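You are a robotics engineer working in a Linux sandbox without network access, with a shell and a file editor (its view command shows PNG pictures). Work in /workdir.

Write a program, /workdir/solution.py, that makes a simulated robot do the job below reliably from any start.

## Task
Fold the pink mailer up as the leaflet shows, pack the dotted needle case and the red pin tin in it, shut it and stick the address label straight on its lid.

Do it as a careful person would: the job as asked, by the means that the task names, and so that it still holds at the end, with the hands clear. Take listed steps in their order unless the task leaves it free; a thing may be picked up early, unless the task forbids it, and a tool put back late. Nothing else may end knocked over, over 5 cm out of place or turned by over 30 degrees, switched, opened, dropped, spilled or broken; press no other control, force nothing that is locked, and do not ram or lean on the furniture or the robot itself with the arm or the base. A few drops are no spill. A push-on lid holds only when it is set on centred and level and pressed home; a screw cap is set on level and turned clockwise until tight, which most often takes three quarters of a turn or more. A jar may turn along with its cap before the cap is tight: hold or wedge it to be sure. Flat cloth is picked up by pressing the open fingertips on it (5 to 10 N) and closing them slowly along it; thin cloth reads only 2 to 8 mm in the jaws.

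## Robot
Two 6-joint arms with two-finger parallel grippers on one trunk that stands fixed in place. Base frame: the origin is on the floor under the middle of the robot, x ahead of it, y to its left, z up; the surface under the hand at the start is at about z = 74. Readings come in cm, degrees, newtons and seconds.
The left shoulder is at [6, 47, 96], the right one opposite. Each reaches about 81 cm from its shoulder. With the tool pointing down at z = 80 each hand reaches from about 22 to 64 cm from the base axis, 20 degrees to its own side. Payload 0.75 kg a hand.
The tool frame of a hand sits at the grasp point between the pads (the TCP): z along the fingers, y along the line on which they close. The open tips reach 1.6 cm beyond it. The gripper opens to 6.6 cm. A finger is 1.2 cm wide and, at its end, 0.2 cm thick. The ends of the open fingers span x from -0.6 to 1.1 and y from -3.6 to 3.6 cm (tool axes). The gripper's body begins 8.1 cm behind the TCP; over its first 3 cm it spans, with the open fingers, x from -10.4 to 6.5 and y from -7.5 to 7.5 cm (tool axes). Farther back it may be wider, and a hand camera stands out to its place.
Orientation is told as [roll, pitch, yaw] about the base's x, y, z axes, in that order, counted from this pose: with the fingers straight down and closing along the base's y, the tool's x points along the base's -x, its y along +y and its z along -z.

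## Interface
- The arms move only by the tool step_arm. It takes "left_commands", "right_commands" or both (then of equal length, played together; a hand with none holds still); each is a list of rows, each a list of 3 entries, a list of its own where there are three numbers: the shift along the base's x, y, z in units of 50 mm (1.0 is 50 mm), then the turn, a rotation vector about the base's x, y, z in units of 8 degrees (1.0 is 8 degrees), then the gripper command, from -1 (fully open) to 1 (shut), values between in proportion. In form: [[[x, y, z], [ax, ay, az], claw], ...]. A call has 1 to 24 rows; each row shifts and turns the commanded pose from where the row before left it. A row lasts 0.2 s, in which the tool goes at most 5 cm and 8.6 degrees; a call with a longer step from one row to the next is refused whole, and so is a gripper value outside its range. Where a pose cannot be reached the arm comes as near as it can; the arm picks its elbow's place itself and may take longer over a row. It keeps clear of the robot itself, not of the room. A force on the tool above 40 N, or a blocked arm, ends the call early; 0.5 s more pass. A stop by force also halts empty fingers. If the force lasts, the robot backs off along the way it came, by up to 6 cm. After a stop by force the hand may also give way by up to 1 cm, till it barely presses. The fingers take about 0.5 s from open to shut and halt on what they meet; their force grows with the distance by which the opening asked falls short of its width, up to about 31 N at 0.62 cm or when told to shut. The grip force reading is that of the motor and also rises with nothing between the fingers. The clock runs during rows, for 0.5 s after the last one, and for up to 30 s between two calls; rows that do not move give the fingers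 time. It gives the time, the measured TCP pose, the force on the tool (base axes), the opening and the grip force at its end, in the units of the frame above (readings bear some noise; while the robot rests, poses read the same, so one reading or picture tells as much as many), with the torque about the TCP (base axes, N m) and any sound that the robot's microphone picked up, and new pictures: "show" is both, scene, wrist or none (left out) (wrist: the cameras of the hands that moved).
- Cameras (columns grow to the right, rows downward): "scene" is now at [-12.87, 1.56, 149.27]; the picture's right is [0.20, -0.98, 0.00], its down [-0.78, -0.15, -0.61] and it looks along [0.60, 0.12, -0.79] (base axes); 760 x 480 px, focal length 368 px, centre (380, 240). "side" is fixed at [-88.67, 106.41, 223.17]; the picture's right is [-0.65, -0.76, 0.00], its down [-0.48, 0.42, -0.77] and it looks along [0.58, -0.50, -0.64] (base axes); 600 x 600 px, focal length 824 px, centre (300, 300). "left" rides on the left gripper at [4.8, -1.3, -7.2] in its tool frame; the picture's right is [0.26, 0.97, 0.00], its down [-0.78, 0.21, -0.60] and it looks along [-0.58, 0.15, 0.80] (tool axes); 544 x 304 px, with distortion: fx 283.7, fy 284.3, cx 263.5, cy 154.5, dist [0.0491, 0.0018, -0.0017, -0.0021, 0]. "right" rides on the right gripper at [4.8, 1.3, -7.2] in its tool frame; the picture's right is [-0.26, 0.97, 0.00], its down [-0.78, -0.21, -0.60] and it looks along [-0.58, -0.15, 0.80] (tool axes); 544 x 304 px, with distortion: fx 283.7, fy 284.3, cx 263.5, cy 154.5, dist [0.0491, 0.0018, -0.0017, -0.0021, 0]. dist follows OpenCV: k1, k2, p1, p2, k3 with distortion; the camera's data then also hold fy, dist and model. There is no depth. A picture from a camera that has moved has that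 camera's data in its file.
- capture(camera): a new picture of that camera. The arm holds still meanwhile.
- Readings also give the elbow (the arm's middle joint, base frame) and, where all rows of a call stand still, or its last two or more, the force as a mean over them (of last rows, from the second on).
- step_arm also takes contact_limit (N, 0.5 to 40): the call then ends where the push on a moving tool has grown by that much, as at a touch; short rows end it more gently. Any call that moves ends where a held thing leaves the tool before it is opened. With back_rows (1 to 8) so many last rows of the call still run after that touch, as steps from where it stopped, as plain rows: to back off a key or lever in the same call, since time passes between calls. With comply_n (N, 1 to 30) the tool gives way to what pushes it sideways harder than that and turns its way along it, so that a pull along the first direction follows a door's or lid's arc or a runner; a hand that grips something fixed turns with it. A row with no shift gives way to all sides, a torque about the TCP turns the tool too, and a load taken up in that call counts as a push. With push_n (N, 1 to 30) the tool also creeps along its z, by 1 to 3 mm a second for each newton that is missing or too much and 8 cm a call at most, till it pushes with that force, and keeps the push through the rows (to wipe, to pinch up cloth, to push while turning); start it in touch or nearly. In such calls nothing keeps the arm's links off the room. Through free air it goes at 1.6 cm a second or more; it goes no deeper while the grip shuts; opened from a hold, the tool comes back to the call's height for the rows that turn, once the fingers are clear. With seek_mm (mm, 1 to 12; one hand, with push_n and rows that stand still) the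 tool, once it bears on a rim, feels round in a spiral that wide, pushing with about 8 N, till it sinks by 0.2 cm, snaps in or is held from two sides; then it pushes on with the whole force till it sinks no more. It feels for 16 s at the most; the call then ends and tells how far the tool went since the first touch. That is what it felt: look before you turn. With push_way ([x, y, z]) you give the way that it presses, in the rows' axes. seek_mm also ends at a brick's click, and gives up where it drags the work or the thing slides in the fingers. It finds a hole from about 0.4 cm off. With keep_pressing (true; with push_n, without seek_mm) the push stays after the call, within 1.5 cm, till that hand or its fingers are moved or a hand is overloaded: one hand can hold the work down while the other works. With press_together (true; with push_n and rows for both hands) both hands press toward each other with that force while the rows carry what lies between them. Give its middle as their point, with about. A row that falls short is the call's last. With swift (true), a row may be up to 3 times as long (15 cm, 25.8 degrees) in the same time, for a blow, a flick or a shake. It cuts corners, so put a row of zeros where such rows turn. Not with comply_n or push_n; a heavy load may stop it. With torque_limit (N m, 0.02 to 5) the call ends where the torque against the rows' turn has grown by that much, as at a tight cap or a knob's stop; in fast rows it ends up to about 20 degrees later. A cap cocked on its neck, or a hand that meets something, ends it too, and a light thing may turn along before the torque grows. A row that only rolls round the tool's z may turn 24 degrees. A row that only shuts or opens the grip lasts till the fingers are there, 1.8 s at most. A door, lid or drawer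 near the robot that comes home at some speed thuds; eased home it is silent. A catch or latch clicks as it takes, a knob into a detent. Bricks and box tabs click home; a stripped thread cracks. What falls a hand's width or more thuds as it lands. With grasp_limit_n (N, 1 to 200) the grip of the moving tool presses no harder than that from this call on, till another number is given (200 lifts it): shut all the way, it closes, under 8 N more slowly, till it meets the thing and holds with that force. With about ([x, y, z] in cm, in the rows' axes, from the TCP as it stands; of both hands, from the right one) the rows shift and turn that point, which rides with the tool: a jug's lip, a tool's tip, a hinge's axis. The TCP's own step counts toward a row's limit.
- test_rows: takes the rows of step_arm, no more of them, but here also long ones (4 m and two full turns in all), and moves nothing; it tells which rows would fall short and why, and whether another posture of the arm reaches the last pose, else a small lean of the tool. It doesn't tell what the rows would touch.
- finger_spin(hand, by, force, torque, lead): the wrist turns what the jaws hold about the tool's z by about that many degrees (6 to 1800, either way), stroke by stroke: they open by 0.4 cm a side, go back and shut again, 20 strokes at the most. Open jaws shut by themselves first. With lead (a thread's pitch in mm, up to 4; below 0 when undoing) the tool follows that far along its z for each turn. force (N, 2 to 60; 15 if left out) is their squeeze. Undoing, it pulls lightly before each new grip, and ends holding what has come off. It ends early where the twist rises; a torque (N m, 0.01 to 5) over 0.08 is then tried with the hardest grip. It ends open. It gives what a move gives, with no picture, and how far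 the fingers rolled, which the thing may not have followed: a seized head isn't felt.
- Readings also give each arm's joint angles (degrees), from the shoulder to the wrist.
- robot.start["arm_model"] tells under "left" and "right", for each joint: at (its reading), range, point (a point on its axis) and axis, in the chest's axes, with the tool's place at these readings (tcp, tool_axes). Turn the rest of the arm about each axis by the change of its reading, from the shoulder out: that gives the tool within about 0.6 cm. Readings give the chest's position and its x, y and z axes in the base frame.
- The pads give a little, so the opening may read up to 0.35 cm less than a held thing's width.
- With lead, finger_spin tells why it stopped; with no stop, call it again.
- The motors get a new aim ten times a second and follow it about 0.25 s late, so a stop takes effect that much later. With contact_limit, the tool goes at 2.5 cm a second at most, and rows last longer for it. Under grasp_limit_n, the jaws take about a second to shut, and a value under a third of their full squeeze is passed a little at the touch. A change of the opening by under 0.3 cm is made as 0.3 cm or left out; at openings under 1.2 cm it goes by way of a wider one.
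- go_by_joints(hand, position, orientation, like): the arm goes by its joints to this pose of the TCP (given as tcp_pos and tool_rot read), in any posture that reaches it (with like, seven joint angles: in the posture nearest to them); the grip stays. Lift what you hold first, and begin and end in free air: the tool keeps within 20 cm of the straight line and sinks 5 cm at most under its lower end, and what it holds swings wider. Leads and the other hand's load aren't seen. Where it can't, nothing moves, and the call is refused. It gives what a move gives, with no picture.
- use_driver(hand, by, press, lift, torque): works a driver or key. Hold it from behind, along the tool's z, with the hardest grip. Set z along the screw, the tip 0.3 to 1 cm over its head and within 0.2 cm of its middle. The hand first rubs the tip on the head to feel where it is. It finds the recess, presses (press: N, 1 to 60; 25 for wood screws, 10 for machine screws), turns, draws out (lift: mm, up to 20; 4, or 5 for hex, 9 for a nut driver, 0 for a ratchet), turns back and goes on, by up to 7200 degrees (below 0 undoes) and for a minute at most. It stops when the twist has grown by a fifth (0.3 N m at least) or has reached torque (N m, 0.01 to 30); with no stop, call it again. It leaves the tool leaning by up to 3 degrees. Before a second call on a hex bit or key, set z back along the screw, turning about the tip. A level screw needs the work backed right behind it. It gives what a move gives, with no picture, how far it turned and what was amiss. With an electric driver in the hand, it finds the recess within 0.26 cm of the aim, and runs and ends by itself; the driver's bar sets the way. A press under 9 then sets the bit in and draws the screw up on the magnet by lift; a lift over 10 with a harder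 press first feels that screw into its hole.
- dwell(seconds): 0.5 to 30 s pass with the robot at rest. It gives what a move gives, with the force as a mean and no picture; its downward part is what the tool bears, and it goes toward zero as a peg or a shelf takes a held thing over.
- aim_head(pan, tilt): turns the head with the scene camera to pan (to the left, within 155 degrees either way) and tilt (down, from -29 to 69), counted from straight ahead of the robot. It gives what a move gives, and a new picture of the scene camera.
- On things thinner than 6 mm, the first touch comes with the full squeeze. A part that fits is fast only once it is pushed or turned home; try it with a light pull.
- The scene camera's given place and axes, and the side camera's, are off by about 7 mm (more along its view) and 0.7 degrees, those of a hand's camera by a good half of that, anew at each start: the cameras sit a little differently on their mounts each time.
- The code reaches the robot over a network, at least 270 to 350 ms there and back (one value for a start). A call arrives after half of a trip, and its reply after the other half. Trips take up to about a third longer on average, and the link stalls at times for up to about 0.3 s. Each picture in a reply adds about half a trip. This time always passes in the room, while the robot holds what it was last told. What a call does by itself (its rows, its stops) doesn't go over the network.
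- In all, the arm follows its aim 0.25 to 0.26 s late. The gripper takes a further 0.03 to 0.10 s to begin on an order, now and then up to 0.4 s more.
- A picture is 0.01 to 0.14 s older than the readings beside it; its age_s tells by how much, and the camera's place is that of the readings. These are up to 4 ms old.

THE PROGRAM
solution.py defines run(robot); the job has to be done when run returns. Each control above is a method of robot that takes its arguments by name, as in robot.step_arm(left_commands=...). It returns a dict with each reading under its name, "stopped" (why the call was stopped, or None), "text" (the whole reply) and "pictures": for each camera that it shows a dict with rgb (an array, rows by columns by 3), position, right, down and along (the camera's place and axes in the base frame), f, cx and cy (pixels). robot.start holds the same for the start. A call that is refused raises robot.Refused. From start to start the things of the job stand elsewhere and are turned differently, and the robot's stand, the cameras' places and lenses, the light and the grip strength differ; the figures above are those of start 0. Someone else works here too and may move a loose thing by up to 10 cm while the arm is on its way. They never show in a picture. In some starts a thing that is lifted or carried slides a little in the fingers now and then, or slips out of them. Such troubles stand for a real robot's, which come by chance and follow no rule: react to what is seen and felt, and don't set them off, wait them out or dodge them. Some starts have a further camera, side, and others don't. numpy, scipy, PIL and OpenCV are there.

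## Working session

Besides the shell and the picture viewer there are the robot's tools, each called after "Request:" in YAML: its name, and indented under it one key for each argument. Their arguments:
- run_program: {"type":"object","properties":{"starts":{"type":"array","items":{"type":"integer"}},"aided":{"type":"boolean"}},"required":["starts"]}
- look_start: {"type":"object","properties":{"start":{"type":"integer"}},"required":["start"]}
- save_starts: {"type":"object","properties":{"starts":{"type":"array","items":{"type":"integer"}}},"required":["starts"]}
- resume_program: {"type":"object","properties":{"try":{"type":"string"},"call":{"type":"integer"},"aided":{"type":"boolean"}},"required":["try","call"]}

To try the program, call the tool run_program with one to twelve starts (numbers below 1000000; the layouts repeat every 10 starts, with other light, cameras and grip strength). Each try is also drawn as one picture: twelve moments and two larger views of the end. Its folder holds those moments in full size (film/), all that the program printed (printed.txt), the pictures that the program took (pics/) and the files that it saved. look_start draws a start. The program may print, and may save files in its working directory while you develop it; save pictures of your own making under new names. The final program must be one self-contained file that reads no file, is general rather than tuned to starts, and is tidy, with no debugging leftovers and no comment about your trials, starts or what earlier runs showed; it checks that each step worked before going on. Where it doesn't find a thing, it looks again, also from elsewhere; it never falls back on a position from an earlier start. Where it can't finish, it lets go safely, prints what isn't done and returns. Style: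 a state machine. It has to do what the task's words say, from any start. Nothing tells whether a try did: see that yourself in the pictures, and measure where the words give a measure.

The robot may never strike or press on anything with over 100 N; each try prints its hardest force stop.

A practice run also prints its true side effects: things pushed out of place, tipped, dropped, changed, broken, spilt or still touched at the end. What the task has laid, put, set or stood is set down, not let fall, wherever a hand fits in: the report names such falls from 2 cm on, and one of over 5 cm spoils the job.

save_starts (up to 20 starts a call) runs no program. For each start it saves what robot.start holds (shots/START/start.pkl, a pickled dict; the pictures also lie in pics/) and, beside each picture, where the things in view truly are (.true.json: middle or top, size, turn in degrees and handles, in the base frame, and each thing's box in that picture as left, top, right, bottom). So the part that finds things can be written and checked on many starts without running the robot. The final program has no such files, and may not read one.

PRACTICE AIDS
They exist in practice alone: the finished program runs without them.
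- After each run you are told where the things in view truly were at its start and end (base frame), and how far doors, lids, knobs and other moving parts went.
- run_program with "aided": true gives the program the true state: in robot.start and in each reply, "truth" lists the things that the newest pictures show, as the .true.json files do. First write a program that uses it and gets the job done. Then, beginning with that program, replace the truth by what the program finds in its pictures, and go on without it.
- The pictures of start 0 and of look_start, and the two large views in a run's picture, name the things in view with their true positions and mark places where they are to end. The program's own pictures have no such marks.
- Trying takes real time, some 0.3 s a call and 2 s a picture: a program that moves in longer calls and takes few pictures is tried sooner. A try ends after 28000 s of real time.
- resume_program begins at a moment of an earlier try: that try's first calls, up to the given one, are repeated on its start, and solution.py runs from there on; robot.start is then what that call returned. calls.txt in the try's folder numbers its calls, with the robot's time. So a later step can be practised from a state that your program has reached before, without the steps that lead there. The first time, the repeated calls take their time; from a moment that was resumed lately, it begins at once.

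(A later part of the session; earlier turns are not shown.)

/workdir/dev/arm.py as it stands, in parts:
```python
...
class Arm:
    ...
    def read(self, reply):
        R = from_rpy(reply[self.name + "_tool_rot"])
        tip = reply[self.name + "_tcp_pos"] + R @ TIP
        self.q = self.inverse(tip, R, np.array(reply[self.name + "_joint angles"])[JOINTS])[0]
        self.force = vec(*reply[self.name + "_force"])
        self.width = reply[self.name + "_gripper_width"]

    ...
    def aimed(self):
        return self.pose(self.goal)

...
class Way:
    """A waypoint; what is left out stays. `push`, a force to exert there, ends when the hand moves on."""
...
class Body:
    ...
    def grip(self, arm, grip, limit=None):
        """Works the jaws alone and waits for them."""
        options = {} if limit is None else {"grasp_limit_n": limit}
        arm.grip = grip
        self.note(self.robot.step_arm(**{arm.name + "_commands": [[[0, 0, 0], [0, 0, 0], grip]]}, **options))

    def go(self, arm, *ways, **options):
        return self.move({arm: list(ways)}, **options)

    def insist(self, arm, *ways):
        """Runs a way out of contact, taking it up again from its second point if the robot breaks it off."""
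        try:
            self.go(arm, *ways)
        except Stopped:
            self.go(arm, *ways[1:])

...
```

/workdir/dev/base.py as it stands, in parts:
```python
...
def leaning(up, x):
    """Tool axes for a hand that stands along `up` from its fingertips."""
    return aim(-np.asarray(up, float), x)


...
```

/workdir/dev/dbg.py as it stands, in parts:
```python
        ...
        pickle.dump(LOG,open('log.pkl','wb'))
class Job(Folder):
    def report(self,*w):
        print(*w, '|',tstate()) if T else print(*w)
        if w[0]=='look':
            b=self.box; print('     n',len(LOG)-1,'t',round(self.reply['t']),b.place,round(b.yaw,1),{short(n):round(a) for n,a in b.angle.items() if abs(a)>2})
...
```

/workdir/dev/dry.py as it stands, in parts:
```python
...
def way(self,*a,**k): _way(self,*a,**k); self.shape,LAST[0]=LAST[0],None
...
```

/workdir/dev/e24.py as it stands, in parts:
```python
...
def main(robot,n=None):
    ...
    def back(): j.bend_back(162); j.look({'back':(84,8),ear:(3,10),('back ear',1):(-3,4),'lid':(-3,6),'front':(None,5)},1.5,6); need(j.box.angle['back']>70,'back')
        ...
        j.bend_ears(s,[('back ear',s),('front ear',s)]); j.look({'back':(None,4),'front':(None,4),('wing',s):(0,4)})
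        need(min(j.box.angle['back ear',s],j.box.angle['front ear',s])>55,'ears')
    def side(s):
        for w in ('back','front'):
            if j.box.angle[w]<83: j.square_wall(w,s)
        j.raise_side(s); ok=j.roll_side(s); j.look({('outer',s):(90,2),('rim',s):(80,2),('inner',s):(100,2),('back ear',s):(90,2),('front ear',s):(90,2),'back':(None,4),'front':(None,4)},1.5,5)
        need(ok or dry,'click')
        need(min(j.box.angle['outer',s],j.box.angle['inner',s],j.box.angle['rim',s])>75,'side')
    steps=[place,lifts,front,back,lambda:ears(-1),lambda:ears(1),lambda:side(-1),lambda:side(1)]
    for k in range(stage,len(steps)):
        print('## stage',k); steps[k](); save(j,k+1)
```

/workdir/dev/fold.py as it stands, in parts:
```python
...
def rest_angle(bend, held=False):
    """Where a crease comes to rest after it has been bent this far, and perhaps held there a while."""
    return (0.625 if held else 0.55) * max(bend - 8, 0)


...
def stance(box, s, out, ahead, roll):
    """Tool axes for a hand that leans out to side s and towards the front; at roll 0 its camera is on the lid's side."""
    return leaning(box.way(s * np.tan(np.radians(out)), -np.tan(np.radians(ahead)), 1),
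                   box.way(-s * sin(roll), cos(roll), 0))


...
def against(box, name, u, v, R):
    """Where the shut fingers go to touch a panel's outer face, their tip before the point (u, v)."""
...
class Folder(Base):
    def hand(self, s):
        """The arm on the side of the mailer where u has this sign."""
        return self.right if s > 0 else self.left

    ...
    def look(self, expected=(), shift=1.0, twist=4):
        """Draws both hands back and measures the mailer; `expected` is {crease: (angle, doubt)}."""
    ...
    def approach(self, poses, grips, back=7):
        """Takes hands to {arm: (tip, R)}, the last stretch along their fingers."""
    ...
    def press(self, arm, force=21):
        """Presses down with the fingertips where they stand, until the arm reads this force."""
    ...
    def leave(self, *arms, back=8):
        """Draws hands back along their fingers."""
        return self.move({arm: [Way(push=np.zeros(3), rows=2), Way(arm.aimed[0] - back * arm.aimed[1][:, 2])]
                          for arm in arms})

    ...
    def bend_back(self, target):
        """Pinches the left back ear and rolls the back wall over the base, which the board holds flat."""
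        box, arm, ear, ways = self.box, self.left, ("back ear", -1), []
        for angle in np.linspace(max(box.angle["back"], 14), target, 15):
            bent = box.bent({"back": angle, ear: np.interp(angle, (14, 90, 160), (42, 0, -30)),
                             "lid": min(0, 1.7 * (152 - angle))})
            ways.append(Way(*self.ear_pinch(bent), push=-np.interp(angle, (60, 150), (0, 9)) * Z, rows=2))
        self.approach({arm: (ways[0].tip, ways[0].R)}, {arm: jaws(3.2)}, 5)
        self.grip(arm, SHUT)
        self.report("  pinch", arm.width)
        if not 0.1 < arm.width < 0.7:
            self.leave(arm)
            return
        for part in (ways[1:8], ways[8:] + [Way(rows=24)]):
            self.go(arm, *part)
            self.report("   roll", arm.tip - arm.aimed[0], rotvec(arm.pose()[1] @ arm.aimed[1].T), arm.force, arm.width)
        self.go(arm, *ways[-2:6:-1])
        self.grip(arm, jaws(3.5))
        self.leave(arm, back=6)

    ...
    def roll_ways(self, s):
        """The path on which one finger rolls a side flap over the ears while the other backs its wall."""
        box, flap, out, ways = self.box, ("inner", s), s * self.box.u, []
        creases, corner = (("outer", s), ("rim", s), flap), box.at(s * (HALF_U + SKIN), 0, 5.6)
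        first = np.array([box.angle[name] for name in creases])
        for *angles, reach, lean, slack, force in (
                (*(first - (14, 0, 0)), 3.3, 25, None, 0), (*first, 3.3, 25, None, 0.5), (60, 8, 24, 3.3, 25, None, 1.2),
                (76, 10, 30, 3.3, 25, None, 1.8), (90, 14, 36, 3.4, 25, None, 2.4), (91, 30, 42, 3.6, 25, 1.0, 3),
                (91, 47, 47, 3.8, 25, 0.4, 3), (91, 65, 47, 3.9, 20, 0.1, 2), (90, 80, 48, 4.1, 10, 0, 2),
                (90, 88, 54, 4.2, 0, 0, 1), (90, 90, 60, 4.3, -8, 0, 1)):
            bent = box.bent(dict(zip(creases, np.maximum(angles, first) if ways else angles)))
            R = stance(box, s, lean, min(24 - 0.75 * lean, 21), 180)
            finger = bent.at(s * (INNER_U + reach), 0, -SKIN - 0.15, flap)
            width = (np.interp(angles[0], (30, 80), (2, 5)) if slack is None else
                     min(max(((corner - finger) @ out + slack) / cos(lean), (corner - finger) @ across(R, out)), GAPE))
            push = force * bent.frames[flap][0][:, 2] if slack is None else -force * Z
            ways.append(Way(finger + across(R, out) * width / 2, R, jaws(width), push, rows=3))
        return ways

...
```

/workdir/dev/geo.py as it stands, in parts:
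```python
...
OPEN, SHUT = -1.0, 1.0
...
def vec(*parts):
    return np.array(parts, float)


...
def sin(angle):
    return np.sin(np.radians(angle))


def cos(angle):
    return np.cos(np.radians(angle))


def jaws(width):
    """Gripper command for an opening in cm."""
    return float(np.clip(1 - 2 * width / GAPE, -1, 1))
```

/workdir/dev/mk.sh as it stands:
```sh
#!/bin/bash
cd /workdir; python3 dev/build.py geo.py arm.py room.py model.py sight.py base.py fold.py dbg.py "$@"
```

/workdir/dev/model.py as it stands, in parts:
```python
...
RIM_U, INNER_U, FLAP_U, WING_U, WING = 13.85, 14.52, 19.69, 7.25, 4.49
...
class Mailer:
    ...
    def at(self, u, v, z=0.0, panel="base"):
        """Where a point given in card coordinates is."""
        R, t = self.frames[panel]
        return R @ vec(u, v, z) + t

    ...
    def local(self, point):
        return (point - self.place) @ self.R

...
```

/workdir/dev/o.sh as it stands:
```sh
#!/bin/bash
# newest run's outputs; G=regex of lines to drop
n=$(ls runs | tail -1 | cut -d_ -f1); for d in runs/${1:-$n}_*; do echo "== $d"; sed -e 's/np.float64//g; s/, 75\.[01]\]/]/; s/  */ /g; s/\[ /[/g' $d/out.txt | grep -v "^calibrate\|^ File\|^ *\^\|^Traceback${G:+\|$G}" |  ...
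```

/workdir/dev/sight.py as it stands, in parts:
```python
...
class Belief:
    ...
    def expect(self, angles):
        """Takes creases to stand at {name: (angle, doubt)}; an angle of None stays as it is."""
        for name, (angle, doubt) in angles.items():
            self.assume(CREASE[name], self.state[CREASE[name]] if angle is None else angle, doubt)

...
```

Request:
resume_program:
  try: "038_start6"
  call: 95
  aided: true

```text
start 6: the program ran to its end; ended at 461 s after 43 calls; force stops 0; side effects: none; picture: runs/044_start6/film.png
truly, at the start (base frame, cm): pink mailer middle [29.6, -3.6, 75.0], turned -91.0 degrees; dotted needle case middle [46.8, 23.9, 75.7], turned -99.0 degrees; pink mailer inside top [30.0, -3.6, 75.2], turned -91.0 degrees; red pin tin middle [29.1, 20.5, 75.7], turned -108.0 degrees; address label middle [36.5, -32.8, 82.4], turned -91.0 degrees; pink mailer right outer wall middle [29.4, -14.7, 75.0], turned to 0.0 degrees (shut 90.0, open 0.0); pink mailer right back ear middle [37.1, -14.0, 75.0], turned to 0.0 degrees (shut 90.0, open 0.0); pink mailer right wall top middle [29.3, -17.8, 75.0], turned to -0.0 degrees (shut 90.0, open 0.0); pink mailer right inner wall middle [29.2, -20.8, 75.0], turned to -0.0 degrees (shut 90.0, open 0.0); pink mailer back wall middle [37.5, -3.8, 75.0], turned to -0.0 degrees (shut 90.0, open 0.0); black project board middle [36.6, -3.7, 74.4], turned -91.0 degrees; pink mailer right front ear middle [21.6, -13.6, 75.0], turned to -0.0 degrees (shut 90.0, open 0.0); pink mailer right lid wing middle [45.1, -13.1, 75.0], turned to 0.0 degrees (shut 90.0, open 0.0); pink mailer left inner wall middle [30.0, 13.6, 75.0], turned to -0.0 degrees (shut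 90.0, open 0.0); pink mailer left wall top middle [30.0, 10.6, 75.0], turned to -0.0 degrees (shut 90.0, open 0.0); pink mailer left outer wall middle [29.9, 7.5, 75.0], turned to 0.0 degrees (shut 90.0, open 0.0)
truly, at the end (base frame, cm): pink mailer middle [35.0, -1.9, 75.0], turned -89.0 degrees; dotted needle case middle [46.8, 23.9, 75.7], turned -99.0 degrees; pink mailer inside top [35.4, -1.9, 75.2], turned -89.0 degrees; red pin tin middle [28.8, 21.7, 75.7], turned -96.0 degrees; address label middle [36.5, -32.8, 82.4], turned -91.0 degrees; pink mailer right lid wing middle [40.6, -11.0, 85.6], turned to 0.6 degrees (shut 90.0, open 0.0); pink mailer right wall top middle [35.2, -10.0, 80.6], turned to 79.6 degrees (shut 90.0, open 0.0); pink mailer left lid wing middle [40.2, 7.4, 85.6], turned to 0.6 degrees (shut 90.0, open 0.0); pink mailer left wall top middle [34.9, 6.1, 80.6], turned to 80.1 degrees (shut 90.0, open 0.0); pink mailer right outer wall middle [35.2, -10.3, 77.8], turned to 89.6 degrees (shut 90.0, open 0.0); pink mailer right front ear middle [32.2, -10.0, 77.7], turned to 89.4 degrees (shut 90.0, open 0.0); pink mailer right inner wall middle [35.2, -9.6, 78.0], turned to 99.5 degrees (shut 90.0, open 0.0); pink mailer left outer wall middle [34.8, 6.4, 77.8], turned to 89.6 degrees (shut 90.0, open 0.0); pink mailer left front ear middle [31.9, 6.0, 77.7], turned to 89.4 degrees (shut 90.0, open 0.0); pink mailer left inner wall middle [34.9, 5.7, 78.0], turned to 99.0 degrees (shut 90.0, open 0.0); pink mailer right back ear middle [38.1, -9.9, 77.7], turned to 89.4 degrees (shut 90.0, open 0.0)
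truly, parts that move: pink mailer right outer wall turns from 90 (shut) to 0 (open) degrees: 0 at the start, 0 to 90.4 on the way, 89.6 at the end; pink mailer right back ear turns from 90 (shut) to 0 (open) degrees: 0 at the start, 0 to 90 on the way, 89.4 at the end; pink mailer right wall top turns from 90 (shut) to 0 (open) degrees: -0 at the start, -0 to 98.3 on the way, 79.6 at the end; pink mailer right inner wall turns from 90 (shut) to 0 (open) degrees: -0 at the start, -0 to 109.5 on the way, 99.5 at the end; pink mailer back wall turns from 90 (shut) to 0 (open) degrees: -0 at the start, -0 to 91.2 on the way, 89.1 at the end; pink mailer right front ear turns from 90 (shut) to 0 (open) degrees: -0 at the start, -0 to 90 on the way, 89.4 at the end; pink mailer right lid wing turns from 90 (shut) to 0 (open) degrees: 0 at the start, 0 to 0.6 on the way, 0.6 at the end; pink mailer left inner wall turns from 90 (shut) to 0 (open) degrees: -0 at the start, -0 to 111 on the way, 99 at the end
```

```bash
cd /workdir; G="press \[" dev/o.sh; ls runs/044*/*.pkl
```

```text
== runs/044_start6
model restored 6 95 341.6 341.6
## stage 6
 wall held 0.2 [-0.18 -0.01 -0.25] [0.2 -0.3 6.8] | M[34.9, -1.5]-90/0 BW=91 FW=87 LBE=84 LFE=83 LIW=17
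 raise [0.21 0.06 0.15] [0.4 0.4 -2.9] | M[35.0, -1.5]-90/0 BW=84 FW=87 LBE=84 LFE=83 LIW=33 LOW=14 LWT=10 RBE=84 RFE=83
 raise [0.05 -0.11 -0.25] [-1. 2.9 1.1] | M[35.0, -1.5]-90/0 BW=84 FW=86 LIW=30 LOW=86 LWT=9 RBE=84 RFE=83
 over [-0.17 -0.06 -0.3 ] [-1.6 1.5 1.9] 4.95 | M[35.0, -1.5]-90/0 BW=84 FW=85 LBE=90 LFE=90 LIW=39 LOW=90 LWT=75 RBE=84 RFE=83
 over [-0. -0.22 -0.11] [-1.1 2. 1.1] 3.6 | M[34.9, -1.5]-90/0 BW=84 FW=85 LBE=89 LFE=89 LIW=60 LOW=89 LWT=92 RIW=16
 ! 17 stopped in row 9 (left hand): the held thing left the tool; the commanded pose is now the measured one
 ! 18 stopped in row 4 (left hand): the held thing left the tool; the commanded pose is now the measured one
 squeezed 0.95 | M[34.8, -1.3]-93/0 BW=84 FW=85 LBE=90 LFE=90 LIW=111 LOW=90 LWT=69 RIW=16
 ! 21 heard: click
 pressed 7 [-8.25 -0.17 1.58] 1.02 [2.6 -3.6 9.6] | M[34.7, -1.3]-92/0 BW=86 FW=87 LBE=90 LFE=90 LIW=100 LOW=90 LWT=81 RIW=16
 left | M[34.5, -1.3]-90/0 BW=88 FW=88 LBE=89 LFE=89 LIW=99 LOW=90 LWT=80 RIW=16
look 0.98 | M[34.5, -1.3]-90/0 LBE=89 LFE=89 LIW=99 LOW=90 LWT=80 RFE=83 RIW=16
 n 24 t 408 [34.76 -1.62 75.15] -90.2 {'front': 90, 'back': 89, 'lid': -2, 'Ri': 17, 'Rfe': 83, 'Rbe': 84, 'Lo': 89, 'Lr': 79, 'Li': 100, 'Lfe': 90, 'Lbe': 90}
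## stage 7
 raise [-0.11 0.08 -0.04] [0.1 -0.3 -2.7] | M[34.5, -1.4]-90/0 BW=88 FW=88 LBE=89 LFE=89 LIW=99 LOW=90 LWT=80 RIW=32 ROW=13 RWT=9
 raise [0.1 -0.17 -0.37] [-1.2 -1.8 2.6] | M[34.5, -1.4]-90/0 BW=88 FW=88 LBE=89 LFE=89 LIW=99 LOW=90 LWT=80 RIW=38 RWT=11
 over [0.27 0.03 -0.3 ] [-0.5 -1.3 1.9] 5.0 | M[34.5, -1.4]-91/0 FW=89 LBE=89 LFE=89 LIW=99 LOW=90 LWT=80 RBE=90 RFE=90 RIW=44 ROW=90 RWT=70
 over [-0.09 0.93 0.63] [0. -2.7 8.8] 3.7 | M[34.1, -0.7, 75.5]-77/3 BW=89 FW=89 LWT=80 RBE=89 RFE=89 RIW=62 ROW=89 RWT=98
 squeezed 2.3 | M[33.4, -1.3, 75.9]-78/6 BW=89 FW=89 LWT=80 RBE=89 RFE=89 RIW=75 ROW=89 RWT=89
 squeezed 1.0 | M[35.1, -1.9]-88/1 BW=89 FW=89 LWT=80 RBE=90 RFE=90 RIW=110 ROW=90 RWT=71
 ! 40 heard: click
 pressed 7 [8.53 -0.36 1.21] 1.1 [2.3 4.5 10.4] | M[35.0, -2.0]-89/0 BW=89 FW=89 LWT=80 RBE=90 RFE=90 RIW=101 ROW=90 RWT=80
 left | M[35.0, -1.9]-89/0 FW=89 LWT=80 RBE=89 RFE=89 RIW=100 ROW=90 RWT=80
look 0.98 | M[35.0, -1.9]-89/0 LFE=89 LIW=99 LOW=90 LWT=80 RBE=89 RFE=89 RIW=100 ROW=90 RWT=80
 n 43 t 460 [35.3 -2.13 75.14] -88.6 {'front': 89, 'back': 90, 'lid': -2, 'Ro': 89, 'Rr': 80, 'Ri': 100, 'Rfe': 90, 'Rbe': 90, 'Lo': 89, 'Lr': 79, 'Li': 100, 'Lfe': 90, 'Lbe': 90}
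real 275
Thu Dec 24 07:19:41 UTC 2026
runs/044_start6/ck7_119.pkl
runs/044_start6/ck8_138.pkl
runs/044_start6/log.pkl
```

```bash
cd /workdir; cat dev/dry.py dev/build.py; sed -i 's/R = stance(box, s, lean, min(24 - 0.75 \* lean, 21), 180)/R = stance(box, s, lean, np.interp(lean, (5, 25), (28, 6)), 180)/' dev/fold.py
```

```text
# dry run: python3 dev/dry.py start  (uses solution.py; perfect robot, belief = expectation)
import sys,pickle,json,glob,numpy as np
from scipy.spatial import cKDTree
from scipy import ndimage
G={}; exec(open('/workdir/solution.py').read(),G); globals().update({k:v for k,v in G.items() if not k.startswith('__')})
np.set_printoptions(precision=1,suppress=True,linewidth=200)
def truth(s):
    T={}
    for k in (s%10,s%10+10):
        for f in glob.glob(f'/workdir/shots/{k}/pics/*.true.json'):
            for t in json.load(open(f))['things']: T[t['name']]=t
    return T
def dense(width,side):
    P=[];K=[]
    def box(k,xs,ys,ds):
        for x in xs:
            for y in ys:
                for d in ds: P.append((x,y,-d)); K.append(k)
    L=lambda a,b:np.linspace(a,b,int(abs(b-a)/.7)+2)
    for d in np.arange(0,9.6,.5):
        for s in (-1,1): box('tip' if d<3.1 else 'finger',L(-min(.6+.42*d,3.5),min(.6+.15*d,1.7)),s*(width/2+L(0,min(.2+.25*d,2.2))),[d])
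    box('rail',L(-3,2.3),L(-7.5,7.5),[9.7,10.8,12])
    box('cube',L(3.7,6.2),L(-1.1,1.1)-1.3*side,[8.3,9.3,10.3])
    for x,d in ((-10.6,12.3),(-9.6,11.9),(-8.7,11.5),(-7.7,12.4),(-6.7,13.4),(-10.2,13.4),(-9.7,14.5),(-7.8,15),(-6,15.5),(-4.7,14)): box('d405',[x],L(-2.3,2.3),[d])
    for a in range(0,360,30): box('wrist',[3.3*cos(a)],[3.3*sin(a)],L(13,24))
    return np.array(P),np.array(K)
DT=[ndimage.distance_transform_edt(np.pad(CHART!=k,300,constant_values=True))/20 for k in range(len(NAMES))]
def to_panels(box,P):
    out=[]
    for k,n in enumerate(NAMES):
        R,t=box.frames[n]; l=(P-t)@R
        r=np.clip(((l[:,1]+12)*20+300.5).astype(int),0,1359); c=np.clip(((l[:,0]+21)*20+300.5).astype(int),0,1439)
        out.append(np.hypot(DT[k][r,c],l[:,2])-SKIN)
    return np.array(out)
def to_box(P,lo,hi): return np.linalg.norm(np.maximum(np.maximum(lo-P,P-hi),0),axis=1)
class Dry:
    class Refused(Exception): pass
    def __init__(s,n):
        s.start=pickle.load(open(f'/workdir/shots/{n}/start.pkl','rb')); s.T=truth(n); s.t=0; s.calls=0
        s.arms={h:Arm(h,s.start) for h in HANDS}; s.cmd={h:a.tcp(a.q) for h,a in s.arms.items()}; s.w={h:6.6 for h in HANDS}
    def reply(s,dt):
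        s.t+=dt+.9; s.calls+=1; s.w={h:max(w,.2) for h,w in s.w.items()}; r=dict(t=s.t,stopped=None,text='',pictures={})
        for h,a in s.arms.items():
            p,R=a.tcp(a.q); M=R@DOWN.T; q=np.zeros(7); q[JOINTS]=a.q
            r.update({h+'_tcp_pos':p,h+'_tool_rot':np.degrees([np.arctan2(M[2,1],M[2,2]),-np.arcsin(M[2,0]),np.arctan2(M[1,0],M[0,0])]),h+'_joint angles':q,h+'_force':[0,0,0],h+'_gripper_width':s.w[h],h+'_gripper_force':0})
        return r
    def step_arm(s,**k):
        for h,a in s.arms.items():
            rows=k.get(h+'_commands',[]); assert len(rows)<=24
            for sh,tw,g in rows:
                assert np.linalg.norm(sh)<=1 and np.linalg.norm(tw)*8<=8.6 and abs(g)<=1,(sh,tw,g)
                p,R=s.cmd[h]; s.cmd[h]=p,R=p+5*np.array(sh),turn(8*np.array(tw))@R; a.q=a.inverse(p+R@TIP,R,a.q)[0]; s.w[h]=(1-g)/2*6.6 if k.get('grasp_limit_n')!=6 else 5.3
        return s.reply(.2*max(len(k.get(h+'_commands',[])) for h in HANDS))
    def dwell(s,seconds): return s.reply(seconds)
    def __getattr__(s,n): return lambda **k:s.reply(.5)
LAST=[None]; _bent=Mailer.bent; _way=Way.__init__; _move=Body.move
def bent(self,a): LAST[0]=_bent(self,a); return LAST[0]
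def way(self,*a,**k): _way(self,*a,**k); self.shape,LAST[0]=LAST[0],None
Mailer.bent=bent; Way.__init__=way
LIM=float(sys.argv[2]) if len(sys.argv)>2 else .6
def move(self,paths,step=3.0,swing=6.0,**k):
    worst={}; f=sys._getframe(1)
    while f.f_code.co_name in('go','travel','touch','approach','leave','hold','press'): f=f.f_back
    def low(key,v,info=''):
        if v<worst.get(key,(1e9,))[0]: worst[key]=(v,info)
    lab=self.robot.T['address label']['centre']; save={a:(a.goal,a.grip,a.push) for a in self.arms}; box=self.box
    for i in range(max(len(w) for w in paths.values())):
        leg={a:w[i:i+1] for a,w in paths.items()}; shapes=[w[0].shape for w in leg.values() if w and w[0].shape is not None]
        if shapes: box=shapes[0]
        rows=self.spread(leg,1.5,6); n=len(next(iter(rows.values())))
        for j in range(n):
            for a in rows:
                tip,R,a.grip,a.push=rows[a][j]; q0=a.goal; a.goal,miss=a.solve(tip,R,a.goal); h=a.name[0]
                low(h+' reach',LIM+.05-miss,f'@{i}'); low(h+' q5',abs(a.goal[4])/20,f'{a.goal} @{i}'); low(h+' limit',np.abs(a.goal[:,None]-a.limits).min()/5,f'{a.goal} @{i}')
            if shapes and j<n-1: continue
            P={}
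            for a in self.arms:
                p,K=dense((1-a.grip)/2*6.6,a.side); tip,R=a.aimed; P[a]=p=tip+p@R.T; h=a.name[0]; m=K!='tip'
                if a not in rows and not shapes: continue
                d=to_panels(box,p[m]); k0,k1=np.unravel_index(d.argmin(),d.shape); low(f'{h} {K[m][k1]}-{NAMES[k0]}',d.min(),f'@{i}')
                low(h+' table',(p[m,2]-box.place[2]+SKIN).min(),f'{K[m][p[m,2].argmin()]}@{i}'); low(h+' tips-table',(p[:,2]-box.place[2]+SKIN).min()+LIM+.15,f'@{i}')
                d=to_box(p[m],vec(lab[0]-1.5,lab[1]-6,0),vec(lab[0]+10.5,lab[1]+6,82.4)); low(h+' feeder',d.min()-.7,f'{K[m][d.argmin()]}@{i}')
                d=to_box(p,vec(-20,-60,70),vec(18,60,83.3)); low(h+' plate',d.min()-.7,f'{K[d.argmin()]}@{i}')
            low('hands',cKDTree(P[self.left]).query(P[self.right])[0].min()-1,f'@{i}')
    for a in self.arms: a.goal,a.grip,a.push=save[a]
    bad=[f'{k} {v:.1f} {i}' for k,(v,i) in worst.items() if v<LIM]
    if bad: print(f'    [{f.f_code.co_name}:{f.f_lineno}]','; '.join(bad))
    LAST[0]=None
    return _move(self,paths,step,swing,**k)
Body.move=move
class V0:
    arm=None
Base.view=lambda s,n:V0()
def observe(self,*a,**k): return 1.0
Belief.observe=observe
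def search(self,view,span=0):
    if not getattr(self,'seen',0): m=ROBOT.T['pink mailer']; self.state[POSE]=*m['centre'][:2],75.04,m['yaw']; self.seen=1
    return 1.0
Belief.search=search
for n in sys.argv[1].split(','):
    print('== start',n); ROBOT=Dry(int(n)); G['DRY']=ROBOT; G['dry_main'](ROBOT); print('sim time',round(ROBOT.t),'calls',ROBOT.calls)
import sys,glob,pickle,os,json
tab=json.load(open('dev/starts.json')) if os.path.exists('dev/starts.json') else {}
for f in glob.glob('shots/*/start.pkl'):
    s=f.split('/')[1]
    if s not in tab:
        d=pickle.load(open(f,'rb')); tab[s]=[d['pictures']['scene']['f'],d['head pan, tilt'][0]]
json.dump(tab,open('dev/starts.json','w'))
import zlib,base64
src=''.join(open('dev/'+f).read()+'\n' for f in sys.argv[1:] if f.endswith('.py'))
src+='CK='+repr(base64.b64encode(zlib.compress(pickle.dumps([pickle.load(open(f,'rb')) for f in sys.argv[1:] if f.endswith('.pkl')]))))+'\n'
src+='STARTS='+repr({int(k):v for k,v in tab.items()})+'''
def which(robot):
    try: k=(robot.start['pictures']['scene']['f'],robot.start['head pan, tilt'][0])
    except Exception: return -1
    return min(STARTS,key=lambda s:abs(STARTS[s][0]-k[0])+abs(STARTS[s][1]-k[1]))
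'''
open('solution.py','w').write(src); compile(src,'s','exec')
```

```bash
cd /workdir; grep -n "np.interp(lean" dev/fold.py; ls dev/lid.py 2>&1; cat > dev/lid.py <<'E'

# ----------------------------------------------------------------- the lid

def bearing(box, point, torques):
    """The force at a point that gives creases these torques, {crease: N cm}."""
    levers = [np.cross(box.hinges[name][1], point - box.hinges[name][0]) for name in torques]
    return np.linalg.lstsq(np.array(levers), np.array(list(torques.values())), rcond=0.02)[0]


class Closer(Folder):
    def hold_side(self, s):
        """Takes the finished side wall s between the jaws and bears on it."""
        box, arm = self.box, self.hand(s)
        self.approach({arm: (box.at(7.96 * s, -1.8, 3.3), stance(box, s, 0, 30, 0))}, {arm: jaws(3)}, 6)
        self.grip(arm, SHUT)
        self.go(arm, Way(push=-6 * Z, rows=2), free=False, leading=0)
        self.report("   side held", arm.width, arm.force)
        return 0.7 < arm.width < 1.3

    def let_go(self, arm, width=3.0, back=7):
        self.insist(arm, Way(push=np.zeros(3)), Way(grip=jaws(width), rows=4))
        self.leave(arm, back=back)

    def bend_wing(self, s, target):
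        """Pinches a wing of the upright lid from above and turns it far inwards."""
        box, arm, wing, ways = self.box, self.hand(s), ("wing", s), []
        rest = box.angle[wing]
        for angle in np.linspace(rest, target, 12):
            bent = box.bent({wing: angle})
            R = bent.frames[wing][0]
            ways.append(Way(bent.at(s * (WING_U + 2.9), 16.7, 0, wing),
                            leaning(R @ vec(s * sin(25), cos(25), 0), s * R[:, 0]), rows=2))
            ways[-1].angle = angle
        self.approach({arm: (ways[0].tip, ways[0].R)}, {arm: jaws(3)}, 6)
        self.grip(arm, SHUT)
        self.report("   wing", arm.width)
        if 0.1 < arm.width < 0.7:
            for part in (ways[1:7], ways[7:] + [Way(rows=14)]):
                self.go(arm, *part, free=False, holding=True)
                self.report("   wing", box.local(arm.tip) - box.local(arm.aimed[0]), arm.force, arm.width)
            self.go(arm, *[way for way in ways[-2::-1] if way.angle > rest_angle(target, True) - 5], free=False)
            self.belief.expect({wing: (rest_angle(target, True), 8)})
        self.let_go(arm)

    def bend_tuck(self, s, target):
        """Pinches the tuck from above and tips it forwards while the lid leans back."""
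        box, arm, ways = self.box, self.hand(s), []
        rest, lid = box.angle["tuck"], box.angle["lid"]
        for k in np.linspace(0, 1, 12):
            bent = box.bent({"tuck": rest + k * (target - rest), "lid": lid * (1 - k) - 40 * k})
            R = bent.frames["tuck"][0]
            ways.append(Way(bent.at(2.5 * s, 21.9, 0, "tuck"), leaning(R @ vec(s * sin(15), cos(15), 0), s * R[:, 0]), rows=2))
        self.approach({arm: (ways[0].tip, ways[0].R)}, {arm: jaws(3)}, 6)
        self.grip(arm, SHUT)
        self.report("   tuck", arm.width)
        if 0.1 < arm.width < 0.7:
            for part in (ways[1:7], ways[7:] + [Way(rows=14)]):
                self.go(arm, *part, free=False, holding=True)
                self.report("   tuck", box.local(arm.tip) - box.local(arm.aimed[0]), arm.force, arm.width)
            bent = box.bent({"tuck": rest_angle(target, True), "lid": -10})
            R = bent.frames["tuck"][0]
            self.go(arm, Way(bent.at(2.5 * s, 21.9, 0, "tuck"), leaning(R @ vec(s * sin(15), cos(15), 0), s * R[:, 0]), rows=8), free=False)
            self.belief.expect({"tuck": (rest_angle(target, True), 8), "lid": (-12, 8)})
        self.let_go(arm)

    def shut_lid(self, s):
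        """Steers lid and tuck into the box with one fingertip on the tuck, then presses the lid home."""
        box, arm, holder, ways = self.box, self.hand(s), self.hand(-s), []
        lid, tuck = box.angle["lid"], box.angle["tuck"]
        for angles in ((lid - 6, tuck - 6), (lid, tuck), (lid + 8, tuck + 12), (15, tuck + 12), (25, tuck + 12), (35, tuck + 10),
                       (44, max(tuck + 10, 76)), (50, 90), (54, 103), (57, 114), (62, 114), (67, 112), (71, 108)):
            bent = box.bent({"lid": angles[0], "tuck": angles[1]})
            R = stance(box, s, 8, np.interp(sum(angles), (60, 170), (12, 48)), -90)
            tip = against(bent, "tuck", 0, 23.0, R)
            torques = {"lid": 0.61 * max(angles[0] - max(lid, rest_angle(angles[0])), 0),
                       "tuck": 0.56 * max(angles[1] - max(tuck, rest_angle(angles[1])), 0)}
            ways.append(Way(tip, R, push=0.7 * bearing(bent, tip, torques), rows=3))
        self.approach({holder: (box.at(-8.1 * s, -2, 5.8), stance(box, -s, 33, 8, 0))}, {holder: SHUT}, 6)
        self.press(holder, 22)
        self.approach({arm: (ways[0].tip, ways[0].R)}, {arm: SHUT}, 5)
        for part in (ways[1:4], ways[4:5], ways[5:6], ways[6:8], ways[8:10], ways[10:11], ways[11:]):
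            self.go(arm, *part, free=False)
            self.report("   shut", box.local(arm.tip) - box.local(arm.aimed[0]), arm.force)
        self.robot.capture(camera=arm.name)
        over = box.at(0, -3.2, 10.5)
        self.go(arm, Way(arm.aimed[0] - 1.5 * box.v + Z, rows=3), Way(over - 3.5 * box.v), Way(over, stance(box, s, 8, 15, -90)))
        self.report("   over")
        self.go(arm, Way(box.at(0, -3.2, 5.6), rows=8), free=False)
        self.report("   down", box.local(arm.tip), arm.force)
        self.press(arm, 14)
        self.go(arm, Way(rows=15), free=False)
        self.report("   down", box.local(arm.tip), arm.force)
        self.leave(arm, holder)
        self.belief.expect({"lid": (88, 5), "tuck": (92, 4), ("wing", 1): (90, 1), ("wing", -1): (90, 1)})
E
python3 - <<'E'
s=open('dev/e24.py').read()
s=s.replace("    steps=[place,","""    def wing(s):
        j.hold_side(-s); j.bend_wing(s,130)
        if s>0: j.look_pose; j.bend_tuck(s,100)
        j.let_go(j.hand(-s)); j.look({'lid':(None,6)})
    def shut(): j.shut_lid(1); j.look()
    steps=[place,""").replace("lambda:side(1)]","lambda:side(1),lambda:wing(-1),lambda:wing(1),shut]")
open('dev/e24.py','w').write(s)
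E
sed -i 's/class Job(Folder)/class Job(Closer)/' dev/dbg.py; sed -i 's/fold.py dbg.py/fold.py lid.py dbg.py/' dev/mk.sh
dev/mk.sh e24.py runs/044_start6/ck8_138.pkl; python3 dev/dry.py 6 | awk '/## stage 6/,0' | grep "\[[a-z_]*:\|##" | grep -v "latch\|insist" | cut -c1-250
```

```text
358:            R = stance(box, s, lean, np.interp(lean, (5, 25), (28, 6)), 180)
ls: cannot access 'dev/lid.py': No such file or directory
## stage 6
    [raise_side:1183] r finger-front 0.6 @4
    [raise_side:1184] r finger-front 0.6 @0
    [raise_side:1184] r finger-front 0.6 @0
    [raise_side:1184] r finger-front 0.6 @0
    [raise_side:1184] r finger-front 0.6 @0
    [raise_side:1184] r finger-front 0.6 @0
    [raise_side:1186] r finger-front 0.6 @0
    [raise_side:1186] r finger-front 0.6 @0; hands 0.2 @5
    [roll_side:1249] r finger-front 0.6 @0
    [roll_side:1251] r finger-front 0.6 @0
    [roll_side:1253] l finger-('outer', -1) -0.0 @1
    [roll_side:1257] l finger-('front ear', -1) 0.2 @1
## stage 7
    [raise_side:1183] l finger-('inner', -1) 0.4 @4
    [raise_side:1184] l finger-('inner', -1) 0.4 @0
    [raise_side:1184] l finger-('inner', -1) 0.4 @0
    [raise_side:1184] l finger-('inner', -1) 0.4 @0
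    [raise_side:1184] l finger-('inner', -1) 0.4 @0
    [raise_side:1184] l finger-('inner', -1) 0.4 @0
    [raise_side:1186] l finger-('inner', -1) 0.4 @0
    [raise_side:1186] l finger-('inner', -1) 0.4 @0; hands 0.2 @5
    [roll_side:1249] l finger-('inner', -1) 0.4 @0
    [roll_side:1251] l finger-('inner', -1) 0.4 @0
    [roll_side:1253] r finger-('outer', 1) -0.0 @1
    [roll_side:1257] r finger-('front ear', 1) 0.2 @1
## stage 8
    [hold_side:1275] r finger-front 0.1 @3
    [hold_side:1277] r finger-('rim', 1) -0.1 @0
    [bend_wing:1300] r finger-('rim', 1) -0.1 @0
    [bend_wing:1300] r finger-('rim', 1) -0.1 @0; l rail-tuck 0.3 @4
    [bend_wing:1302] r finger-('rim', 1) -0.1 @0
    [let_go:1283] r finger-front 0.1 @0
## stage 9
    [hold_side:1275] l finger-front 0.1 @3
    [hold_side:1277] l finger-('rim', -1) -0.1 @0
    [bend_wing:1300] l finger-('rim', -1) -0.1 @0
    [bend_wing:1300] l finger-('rim', -1) -0.1 @0; r rail-tuck 0.3 @4
    [bend_wing:1302] l finger-('rim', -1) -0.1 @0
    [bend_tuck:1319] l finger-('rim', -1) -0.1 @0; r finger-tuck -0.1 @3
    [bend_tuck:1319] l finger-('rim', -1) -0.1 @0; r finger-tuck -0.1 @3
    [bend_tuck:1323] l finger-('rim', -1) -0.1 @0; r finger-tuck -0.1 @0
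    [let_go:1283] l finger-front 0.1 @0
## stage 10
    [shut_lid:1339] l reach -1.0 @6; l limit 0.0 [  47.    21.5  114.8   50.8   21.4 -175. ] @5
    [shut_lid:1340] l limit 0.0 [  47.6   24.2  113.4   53.1   20.3 -175. ] @0
    [shut_lid:1340] l limit 0.0 [  47.6   24.2  113.4   53.1   20.3 -175. ] @0
    [shut_lid:1340] l limit 0.0 [  47.6   24.2  113.4   53.1   20.3 -175. ] @0
    [shut_lid:1340] l limit 0.0 [  47.6   24.2  113.4   53.1   20.3 -175. ] @0
    [shut_lid:1340] l limit 0.0 [  47.6   24.2  113.4   53.1   20.3 -175. ] @0
    [shut_lid:1347] r plate 0.5 rail@0
    [shut_lid:1349] hands -0.7 @0
    [shut_lid:1351] hands -0.7 @0
    [shut_lid:1351] hands -0.7 @0
    [shut_lid:1351] hands -0.7 @0
    [shut_lid:1351] hands -0.7 @0
    [shut_lid:1351] hands -0.7 @0
    [shut_lid:1352] hands -0.7 @0
    [shut_lid:1354] l limit 0.0 [  47.6   24.2  113.4   53.1   20.3 -175. ] @0; hands -0.7 @0
```

```bash
cd /workdir; python3 - <<'E'
s=open('dev/lid.py').read()
s=s.replace("box.at(7.96 * s, -1.8, 3.3)","box.at(7.96 * s, -0.8, 3.3)").replace("stance(box, -s, 33, 8, 0))}","stance(box, -s, 33, 8, 180))}").replace("(60, 170), (12, 48)","(60, 170), (12, 38)")
s=s.replace("""        over = box.at(0, -3.2, 10.5)
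""","""        over = box.at(0, -3.2, 10.5)
        self.leave(holder, back=10)
""").replace("self.leave(arm, holder)","self.leave(arm)")
open('dev/lid.py','w').write(s)
E
dev/mk.sh e24.py runs/044_start6/ck8_138.pkl; python3 dev/dry.py 6 | awk '/## stage 8/,0' | grep "\[[a-z_]*:\|##" | grep -v "latch\|insist" | sed "s/[lr] finger-('rim', -*1) -0.1 @0//" | grep -v "\] *$" | cut -c1-250
```

```text
## stage 8
    [hold_side:1275] r finger-front 0.2 @3
    [bend_wing:1300] ; l rail-tuck 0.3 @4
    [let_go:1283] r finger-front 0.2 @0
## stage 9
    [hold_side:1275] l finger-front 0.2 @3
    [bend_wing:1300] ; r rail-tuck 0.3 @4
    [bend_tuck:1319] ; r finger-tuck -0.1 @3
    [bend_tuck:1319] ; r finger-tuck -0.1 @3
    [bend_tuck:1323] ; r finger-tuck -0.1 @0
    [let_go:1283] l finger-front 0.2 @0
## stage 10
```

Request:
resume_program:
  try: "044_start6"
  call: 138
  aided: true

```text
start 6: the program ran to its end; ended at 599 s after 54 calls; force stops 0; side effects: none; picture: runs/045_start6/film.png
truly, at the start (base frame, cm): pink mailer middle [29.6, -3.6, 75.0], turned -91.0 degrees; dotted needle case middle [46.8, 23.9, 75.7], turned -99.0 degrees; pink mailer inside top [30.0, -3.6, 75.2], turned -91.0 degrees; red pin tin middle [29.1, 20.5, 75.7], turned -108.0 degrees; address label middle [36.5, -32.8, 82.4], turned -91.0 degrees; pink mailer right outer wall middle [29.4, -14.7, 75.0], turned to 0.0 degrees (shut 90.0, open 0.0); pink mailer right back ear middle [37.1, -14.0, 75.0], turned to 0.0 degrees (shut 90.0, open 0.0); pink mailer right wall top middle [29.3, -17.8, 75.0], turned to -0.0 degrees (shut 90.0, open 0.0); pink mailer right inner wall middle [29.2, -20.8, 75.0], turned to -0.0 degrees (shut 90.0, open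 0.0); pink mailer back wall middle [37.5, -3.8, 75.0], turned to -0.0 degrees (shut 90.0, open 0.0); black project board middle [36.6, -3.7, 74.4], turned -91.0 degrees; pink mailer right front ear middle [21.6, -13.6, 75.0], turned to -0.0 degrees (shut 90.0, open 0.0); pink mailer right lid wing middle [45.1, -13.1, 75.0], turned to 0.0 degrees (shut 90.0, open 0.0); pink mailer left inner wall middle [30.0, 13.6, 75.0], turned to -0.0 degrees (shut 90.0, open 0.0); pink mailer left wall top middle [30.0, 10.6, 75.0], turned to -0.0 degrees (shut 90.0, open 0.0); pink mailer left outer wall middle [29.9, 7.5, 75.0], turned to 0.0 degrees (shut 90.0, open 0.0)
truly, at the end (base frame, cm): pink mailer middle [35.1, -2.3, 75.0], turned -86.0 degrees; dotted needle case middle [46.8, 23.9, 75.7], turned -99.0 degrees; pink mailer inside top [35.5, -2.3, 75.2], turned -86.0 degrees; red pin tin middle [28.8, 21.7, 75.7], turned -96.0 degrees; address label middle [36.5, -32.8, 82.4], turned -91.0 degrees; pink mailer left lid wing middle [37.5, 5.7, 85.5], turned to 71.3 degrees (shut 90.0, open 0.0); pink mailer right lid wing middle [38.6, -10.0, 85.5], turned to 71.0 degrees (shut 90.0, open 0.0); pink mailer right wall top middle [35.6, -10.3, 80.6], turned to 86.7 degrees (shut 90.0, open 0.0); pink mailer left wall top middle [34.5, 5.7, 80.6], turned to 85.8 degrees (shut 90.0, open 0.0); pink mailer left outer wall middle [34.5, 6.0, 77.8], turned to 89.5 degrees (shut 90.0, open 0.0); pink mailer right outer wall middle [35.6, -10.7, 77.8], turned to 89.5 degrees (shut 90.0, open 0.0); pink mailer right front ear middle [32.7, -10.5, 77.7], turned to 89.4 degrees (shut 90.0, open 0.0); pink mailer left inner wall middle [34.6, 5.3, 77.9], turned to 93.4 degrees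 (shut 90.0, open 0.0); pink mailer left front ear middle [31.6, 5.5, 77.7], turned to 89.4 degrees (shut 90.0, open 0.0); pink mailer right inner wall middle [35.6, -10.0, 77.9], turned to 92.6 degrees (shut 90.0, open 0.0); pink mailer left back ear middle [37.5, 5.8, 77.7], turned to 89.4 degrees (shut 90.0, open 0.0)
truly, parts that move: pink mailer right outer wall turns from 90 (shut) to 0 (open) degrees: 0 at the start, 0 to 90.4 on the way, 89.5 at the end; pink mailer right back ear turns from 90 (shut) to 0 (open) degrees: 0 at the start, 0 to 90 on the way, 89.4 at the end; pink mailer right wall top turns from 90 (shut) to 0 (open) degrees: -0 at the start, -0 to 98.3 on the way, 86.7 at the end; pink mailer right inner wall turns from 90 (shut) to 0 (open) degrees: -0 at the start, -0 to 109.5 on the way, 92.6 at the end; pink mailer back wall turns from 90 (shut) to 0 (open) degrees: -0 at the start, -0 to 91.4 on the way, 89.6 at the end; pink mailer right front ear turns from 90 (shut) to 0 (open) degrees: -0 at the start, -0 to 90 on the way, 89.4 at the end; pink mailer right lid wing turns from 90 (shut) to 0 (open) degrees: 0 at the start, 0 to 127.3 on the way, 71 at the end; pink mailer left inner wall turns from 90 (shut) to 0 (open) degrees: -0 at the start, -0 to 111 on the way, 93.4 at the end
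```

```bash
cd /workdir; G="press \[" dev/o.sh | sed -E 's/ (L|R)(BE|FE|IW|OW|WT)=[0-9]+//g'; ls runs/045*/*.pkl
```

```text
== runs/045_start6
model restored 8 138 460.0 460.0
## stage 8
 side held 0.85 [1. 2.5 6.2] | M[35.2, -2.1]-89/0 BW=89 FW=89
 wing 0.2 | M[35.2, -2.1]-89/0 BW=90 FW=89
 wing [0.13 -0.07 -0.12] [-1.6 1.6 -1.1] 0.2 | M[35.1, -2.0]-88/0 FW=89 LLW=69 L=-2
 wing [0.21 -0.1 -0.12] [-2.1 4.2 1.8] 0.2 | M[35.1, -2.0]-88/0 FW=89 LLW=128 L=-3 TF=-11
look 0.99 | M[35.1, -2.0]-88/0 LLW=71
 n 13 t 496 [35.36 -2.21 75.14] -88.0 {'front': 89, 'back': 90, 'Ro': 89, 'Rr': 79, 'Ri': 100, 'Rfe': 90, 'Rbe': 90, 'Lo': 89, 'Lr': 79, 'Li': 100, 'Lfe': 90, 'Lbe': 90, 'Lw': 71}
## stage 9
 side held 0.85 [-1.5 2.1 8.3] | M[35.1, -2.0]-89/0 BW=90 FW=89 LLW=71
 wing 0.2 | M[35.1, -2.0]-89/0 BW=90 FW=89 LLW=71
 wing [-0.27 -0.21 -0.16] [-1.8 -1.2 -1.7] 0.2 | M[35.1, -2.0, 75.2]-89/1 FW=89 LLW=71 RLW=69
 wing [-0.47 -0.21 -0.13] [-2.4 -2.3 1.1] 0.2 | M[35.0, -2.1, 75.2]-89/1 FW=89 LLW=71 L=-2 RLW=127 TF=-8
 tuck 0.2 | M[35.1, -2.1]-89/0 BW=90 FW=90 LLW=71 RLW=71
 tuck [-0.13 -0.21 0.15] [-0.2 0.8 3.2] 0.2 | M[35.3, -2.1]-87/0 BW=87 FW=90 LLW=71 L=-12 RLW=71 TF=44
 tuck [-0.19 0.1 0.52] [1.3 0.2 6.9] 0.2 | M[35.3, -2.1]-87/0 BW=86 FW=90 LLW=71 L=-30 RLW=71 TF=93
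look 0.98 | M[35.3, -2.1]-88/0 LLW=71 RLW=71
 n 33 t 552 [35.63 -2.23 75.14] -87.5 {'front': 89, 'back': 91, 'lid': -10, 'tuck': 58, 'Ro': 89, 'Rr': 79, 'Ri': 100, 'Rfe': 90, 'Rbe': 90, 'Rw': 71, 'Lo': 89, 'Lr': 79, 'Li': 100, 'Lfe': 90, 'Lbe': 
## stage 10
 shut [0.42 0.55 -0.22] [3.3 4.5 0.6] | M[35.3, -2.2]-88/0 BW=91 FW=90 LLW=74 L=20 RLW=71 TF=50
 shut [0.51 0.85 0.21] [3.1 2.7 3. ] | M[35.3, -2.2]-88/0 BW=91 FW=90 LLW=75 L=22 RLW=71 TF=70
 shut [0.31 0.56 0.26] [2. 2.5 2.7] | M[35.3, -2.2]-88/0 BW=91 FW=90 LLW=75 L=23 RLW=71 TF=86
 shut [0.93 1.1 -0.29] [-0.5 0.5 1.3] | M[35.3, -2.1]-88/0 FW=90 LLW=71 L=3 RLW=71 TF=52
 shut [1.75 2.23 -0.17] [0.6 -0.6 1.1] | M[35.3, -2.1]-88/0 FW=90 LLW=71 L=3 RLW=71 TF=52
 shut [1.79 2.28 -0.09] [0.3 0.7 1.2] | M[35.3, -2.1]-88/0 FW=90 LLW=71 L=3 RLW=71
 shut [1.58 2.2 0.12] [-0.3 0. 0.2] | M[35.3, -2.1]-88/0 FW=90 LLW=71 L=4
 over | M[35.3, -2.1]-88/0 FW=90 LLW=71 L=4 RLW=71 TF=52
 down [0.1 -3.29 5.69] [0.1 0. 2.7] | M[35.3, -2.1, 75.4]-88/4 BW=91 FW=90 L=6
 down [0.74 -4.06 4.04] [1.3 3.7 13.8] | M[35.1, -2.3]-86/0 BW=90 FW=90
look 0.96 | M[35.1, -2.3]-86/0 LLW=71 RLW=71
 n 54 t 598 [35.44 -2.5 75.13] -86.0 {'front': 89, 'back': 91, 'lid': 3, 'tuck': 92, 'Ro': 89, 'Rr': 79, 'Ri': 100, 'Rfe': 90, 'Rbe': 90, 'Rw': 90, 'Lo': 89, 'Lr': 79, 'Li': 100, 'Lfe': 90, 'Lbe': 90,
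real 237
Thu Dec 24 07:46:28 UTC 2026
runs/045_start6/ck10_171.pkl
runs/045_start6/ck11_192.pkl
runs/045_start6/ck9_151.pkl
runs/045_start6/log.pkl
```

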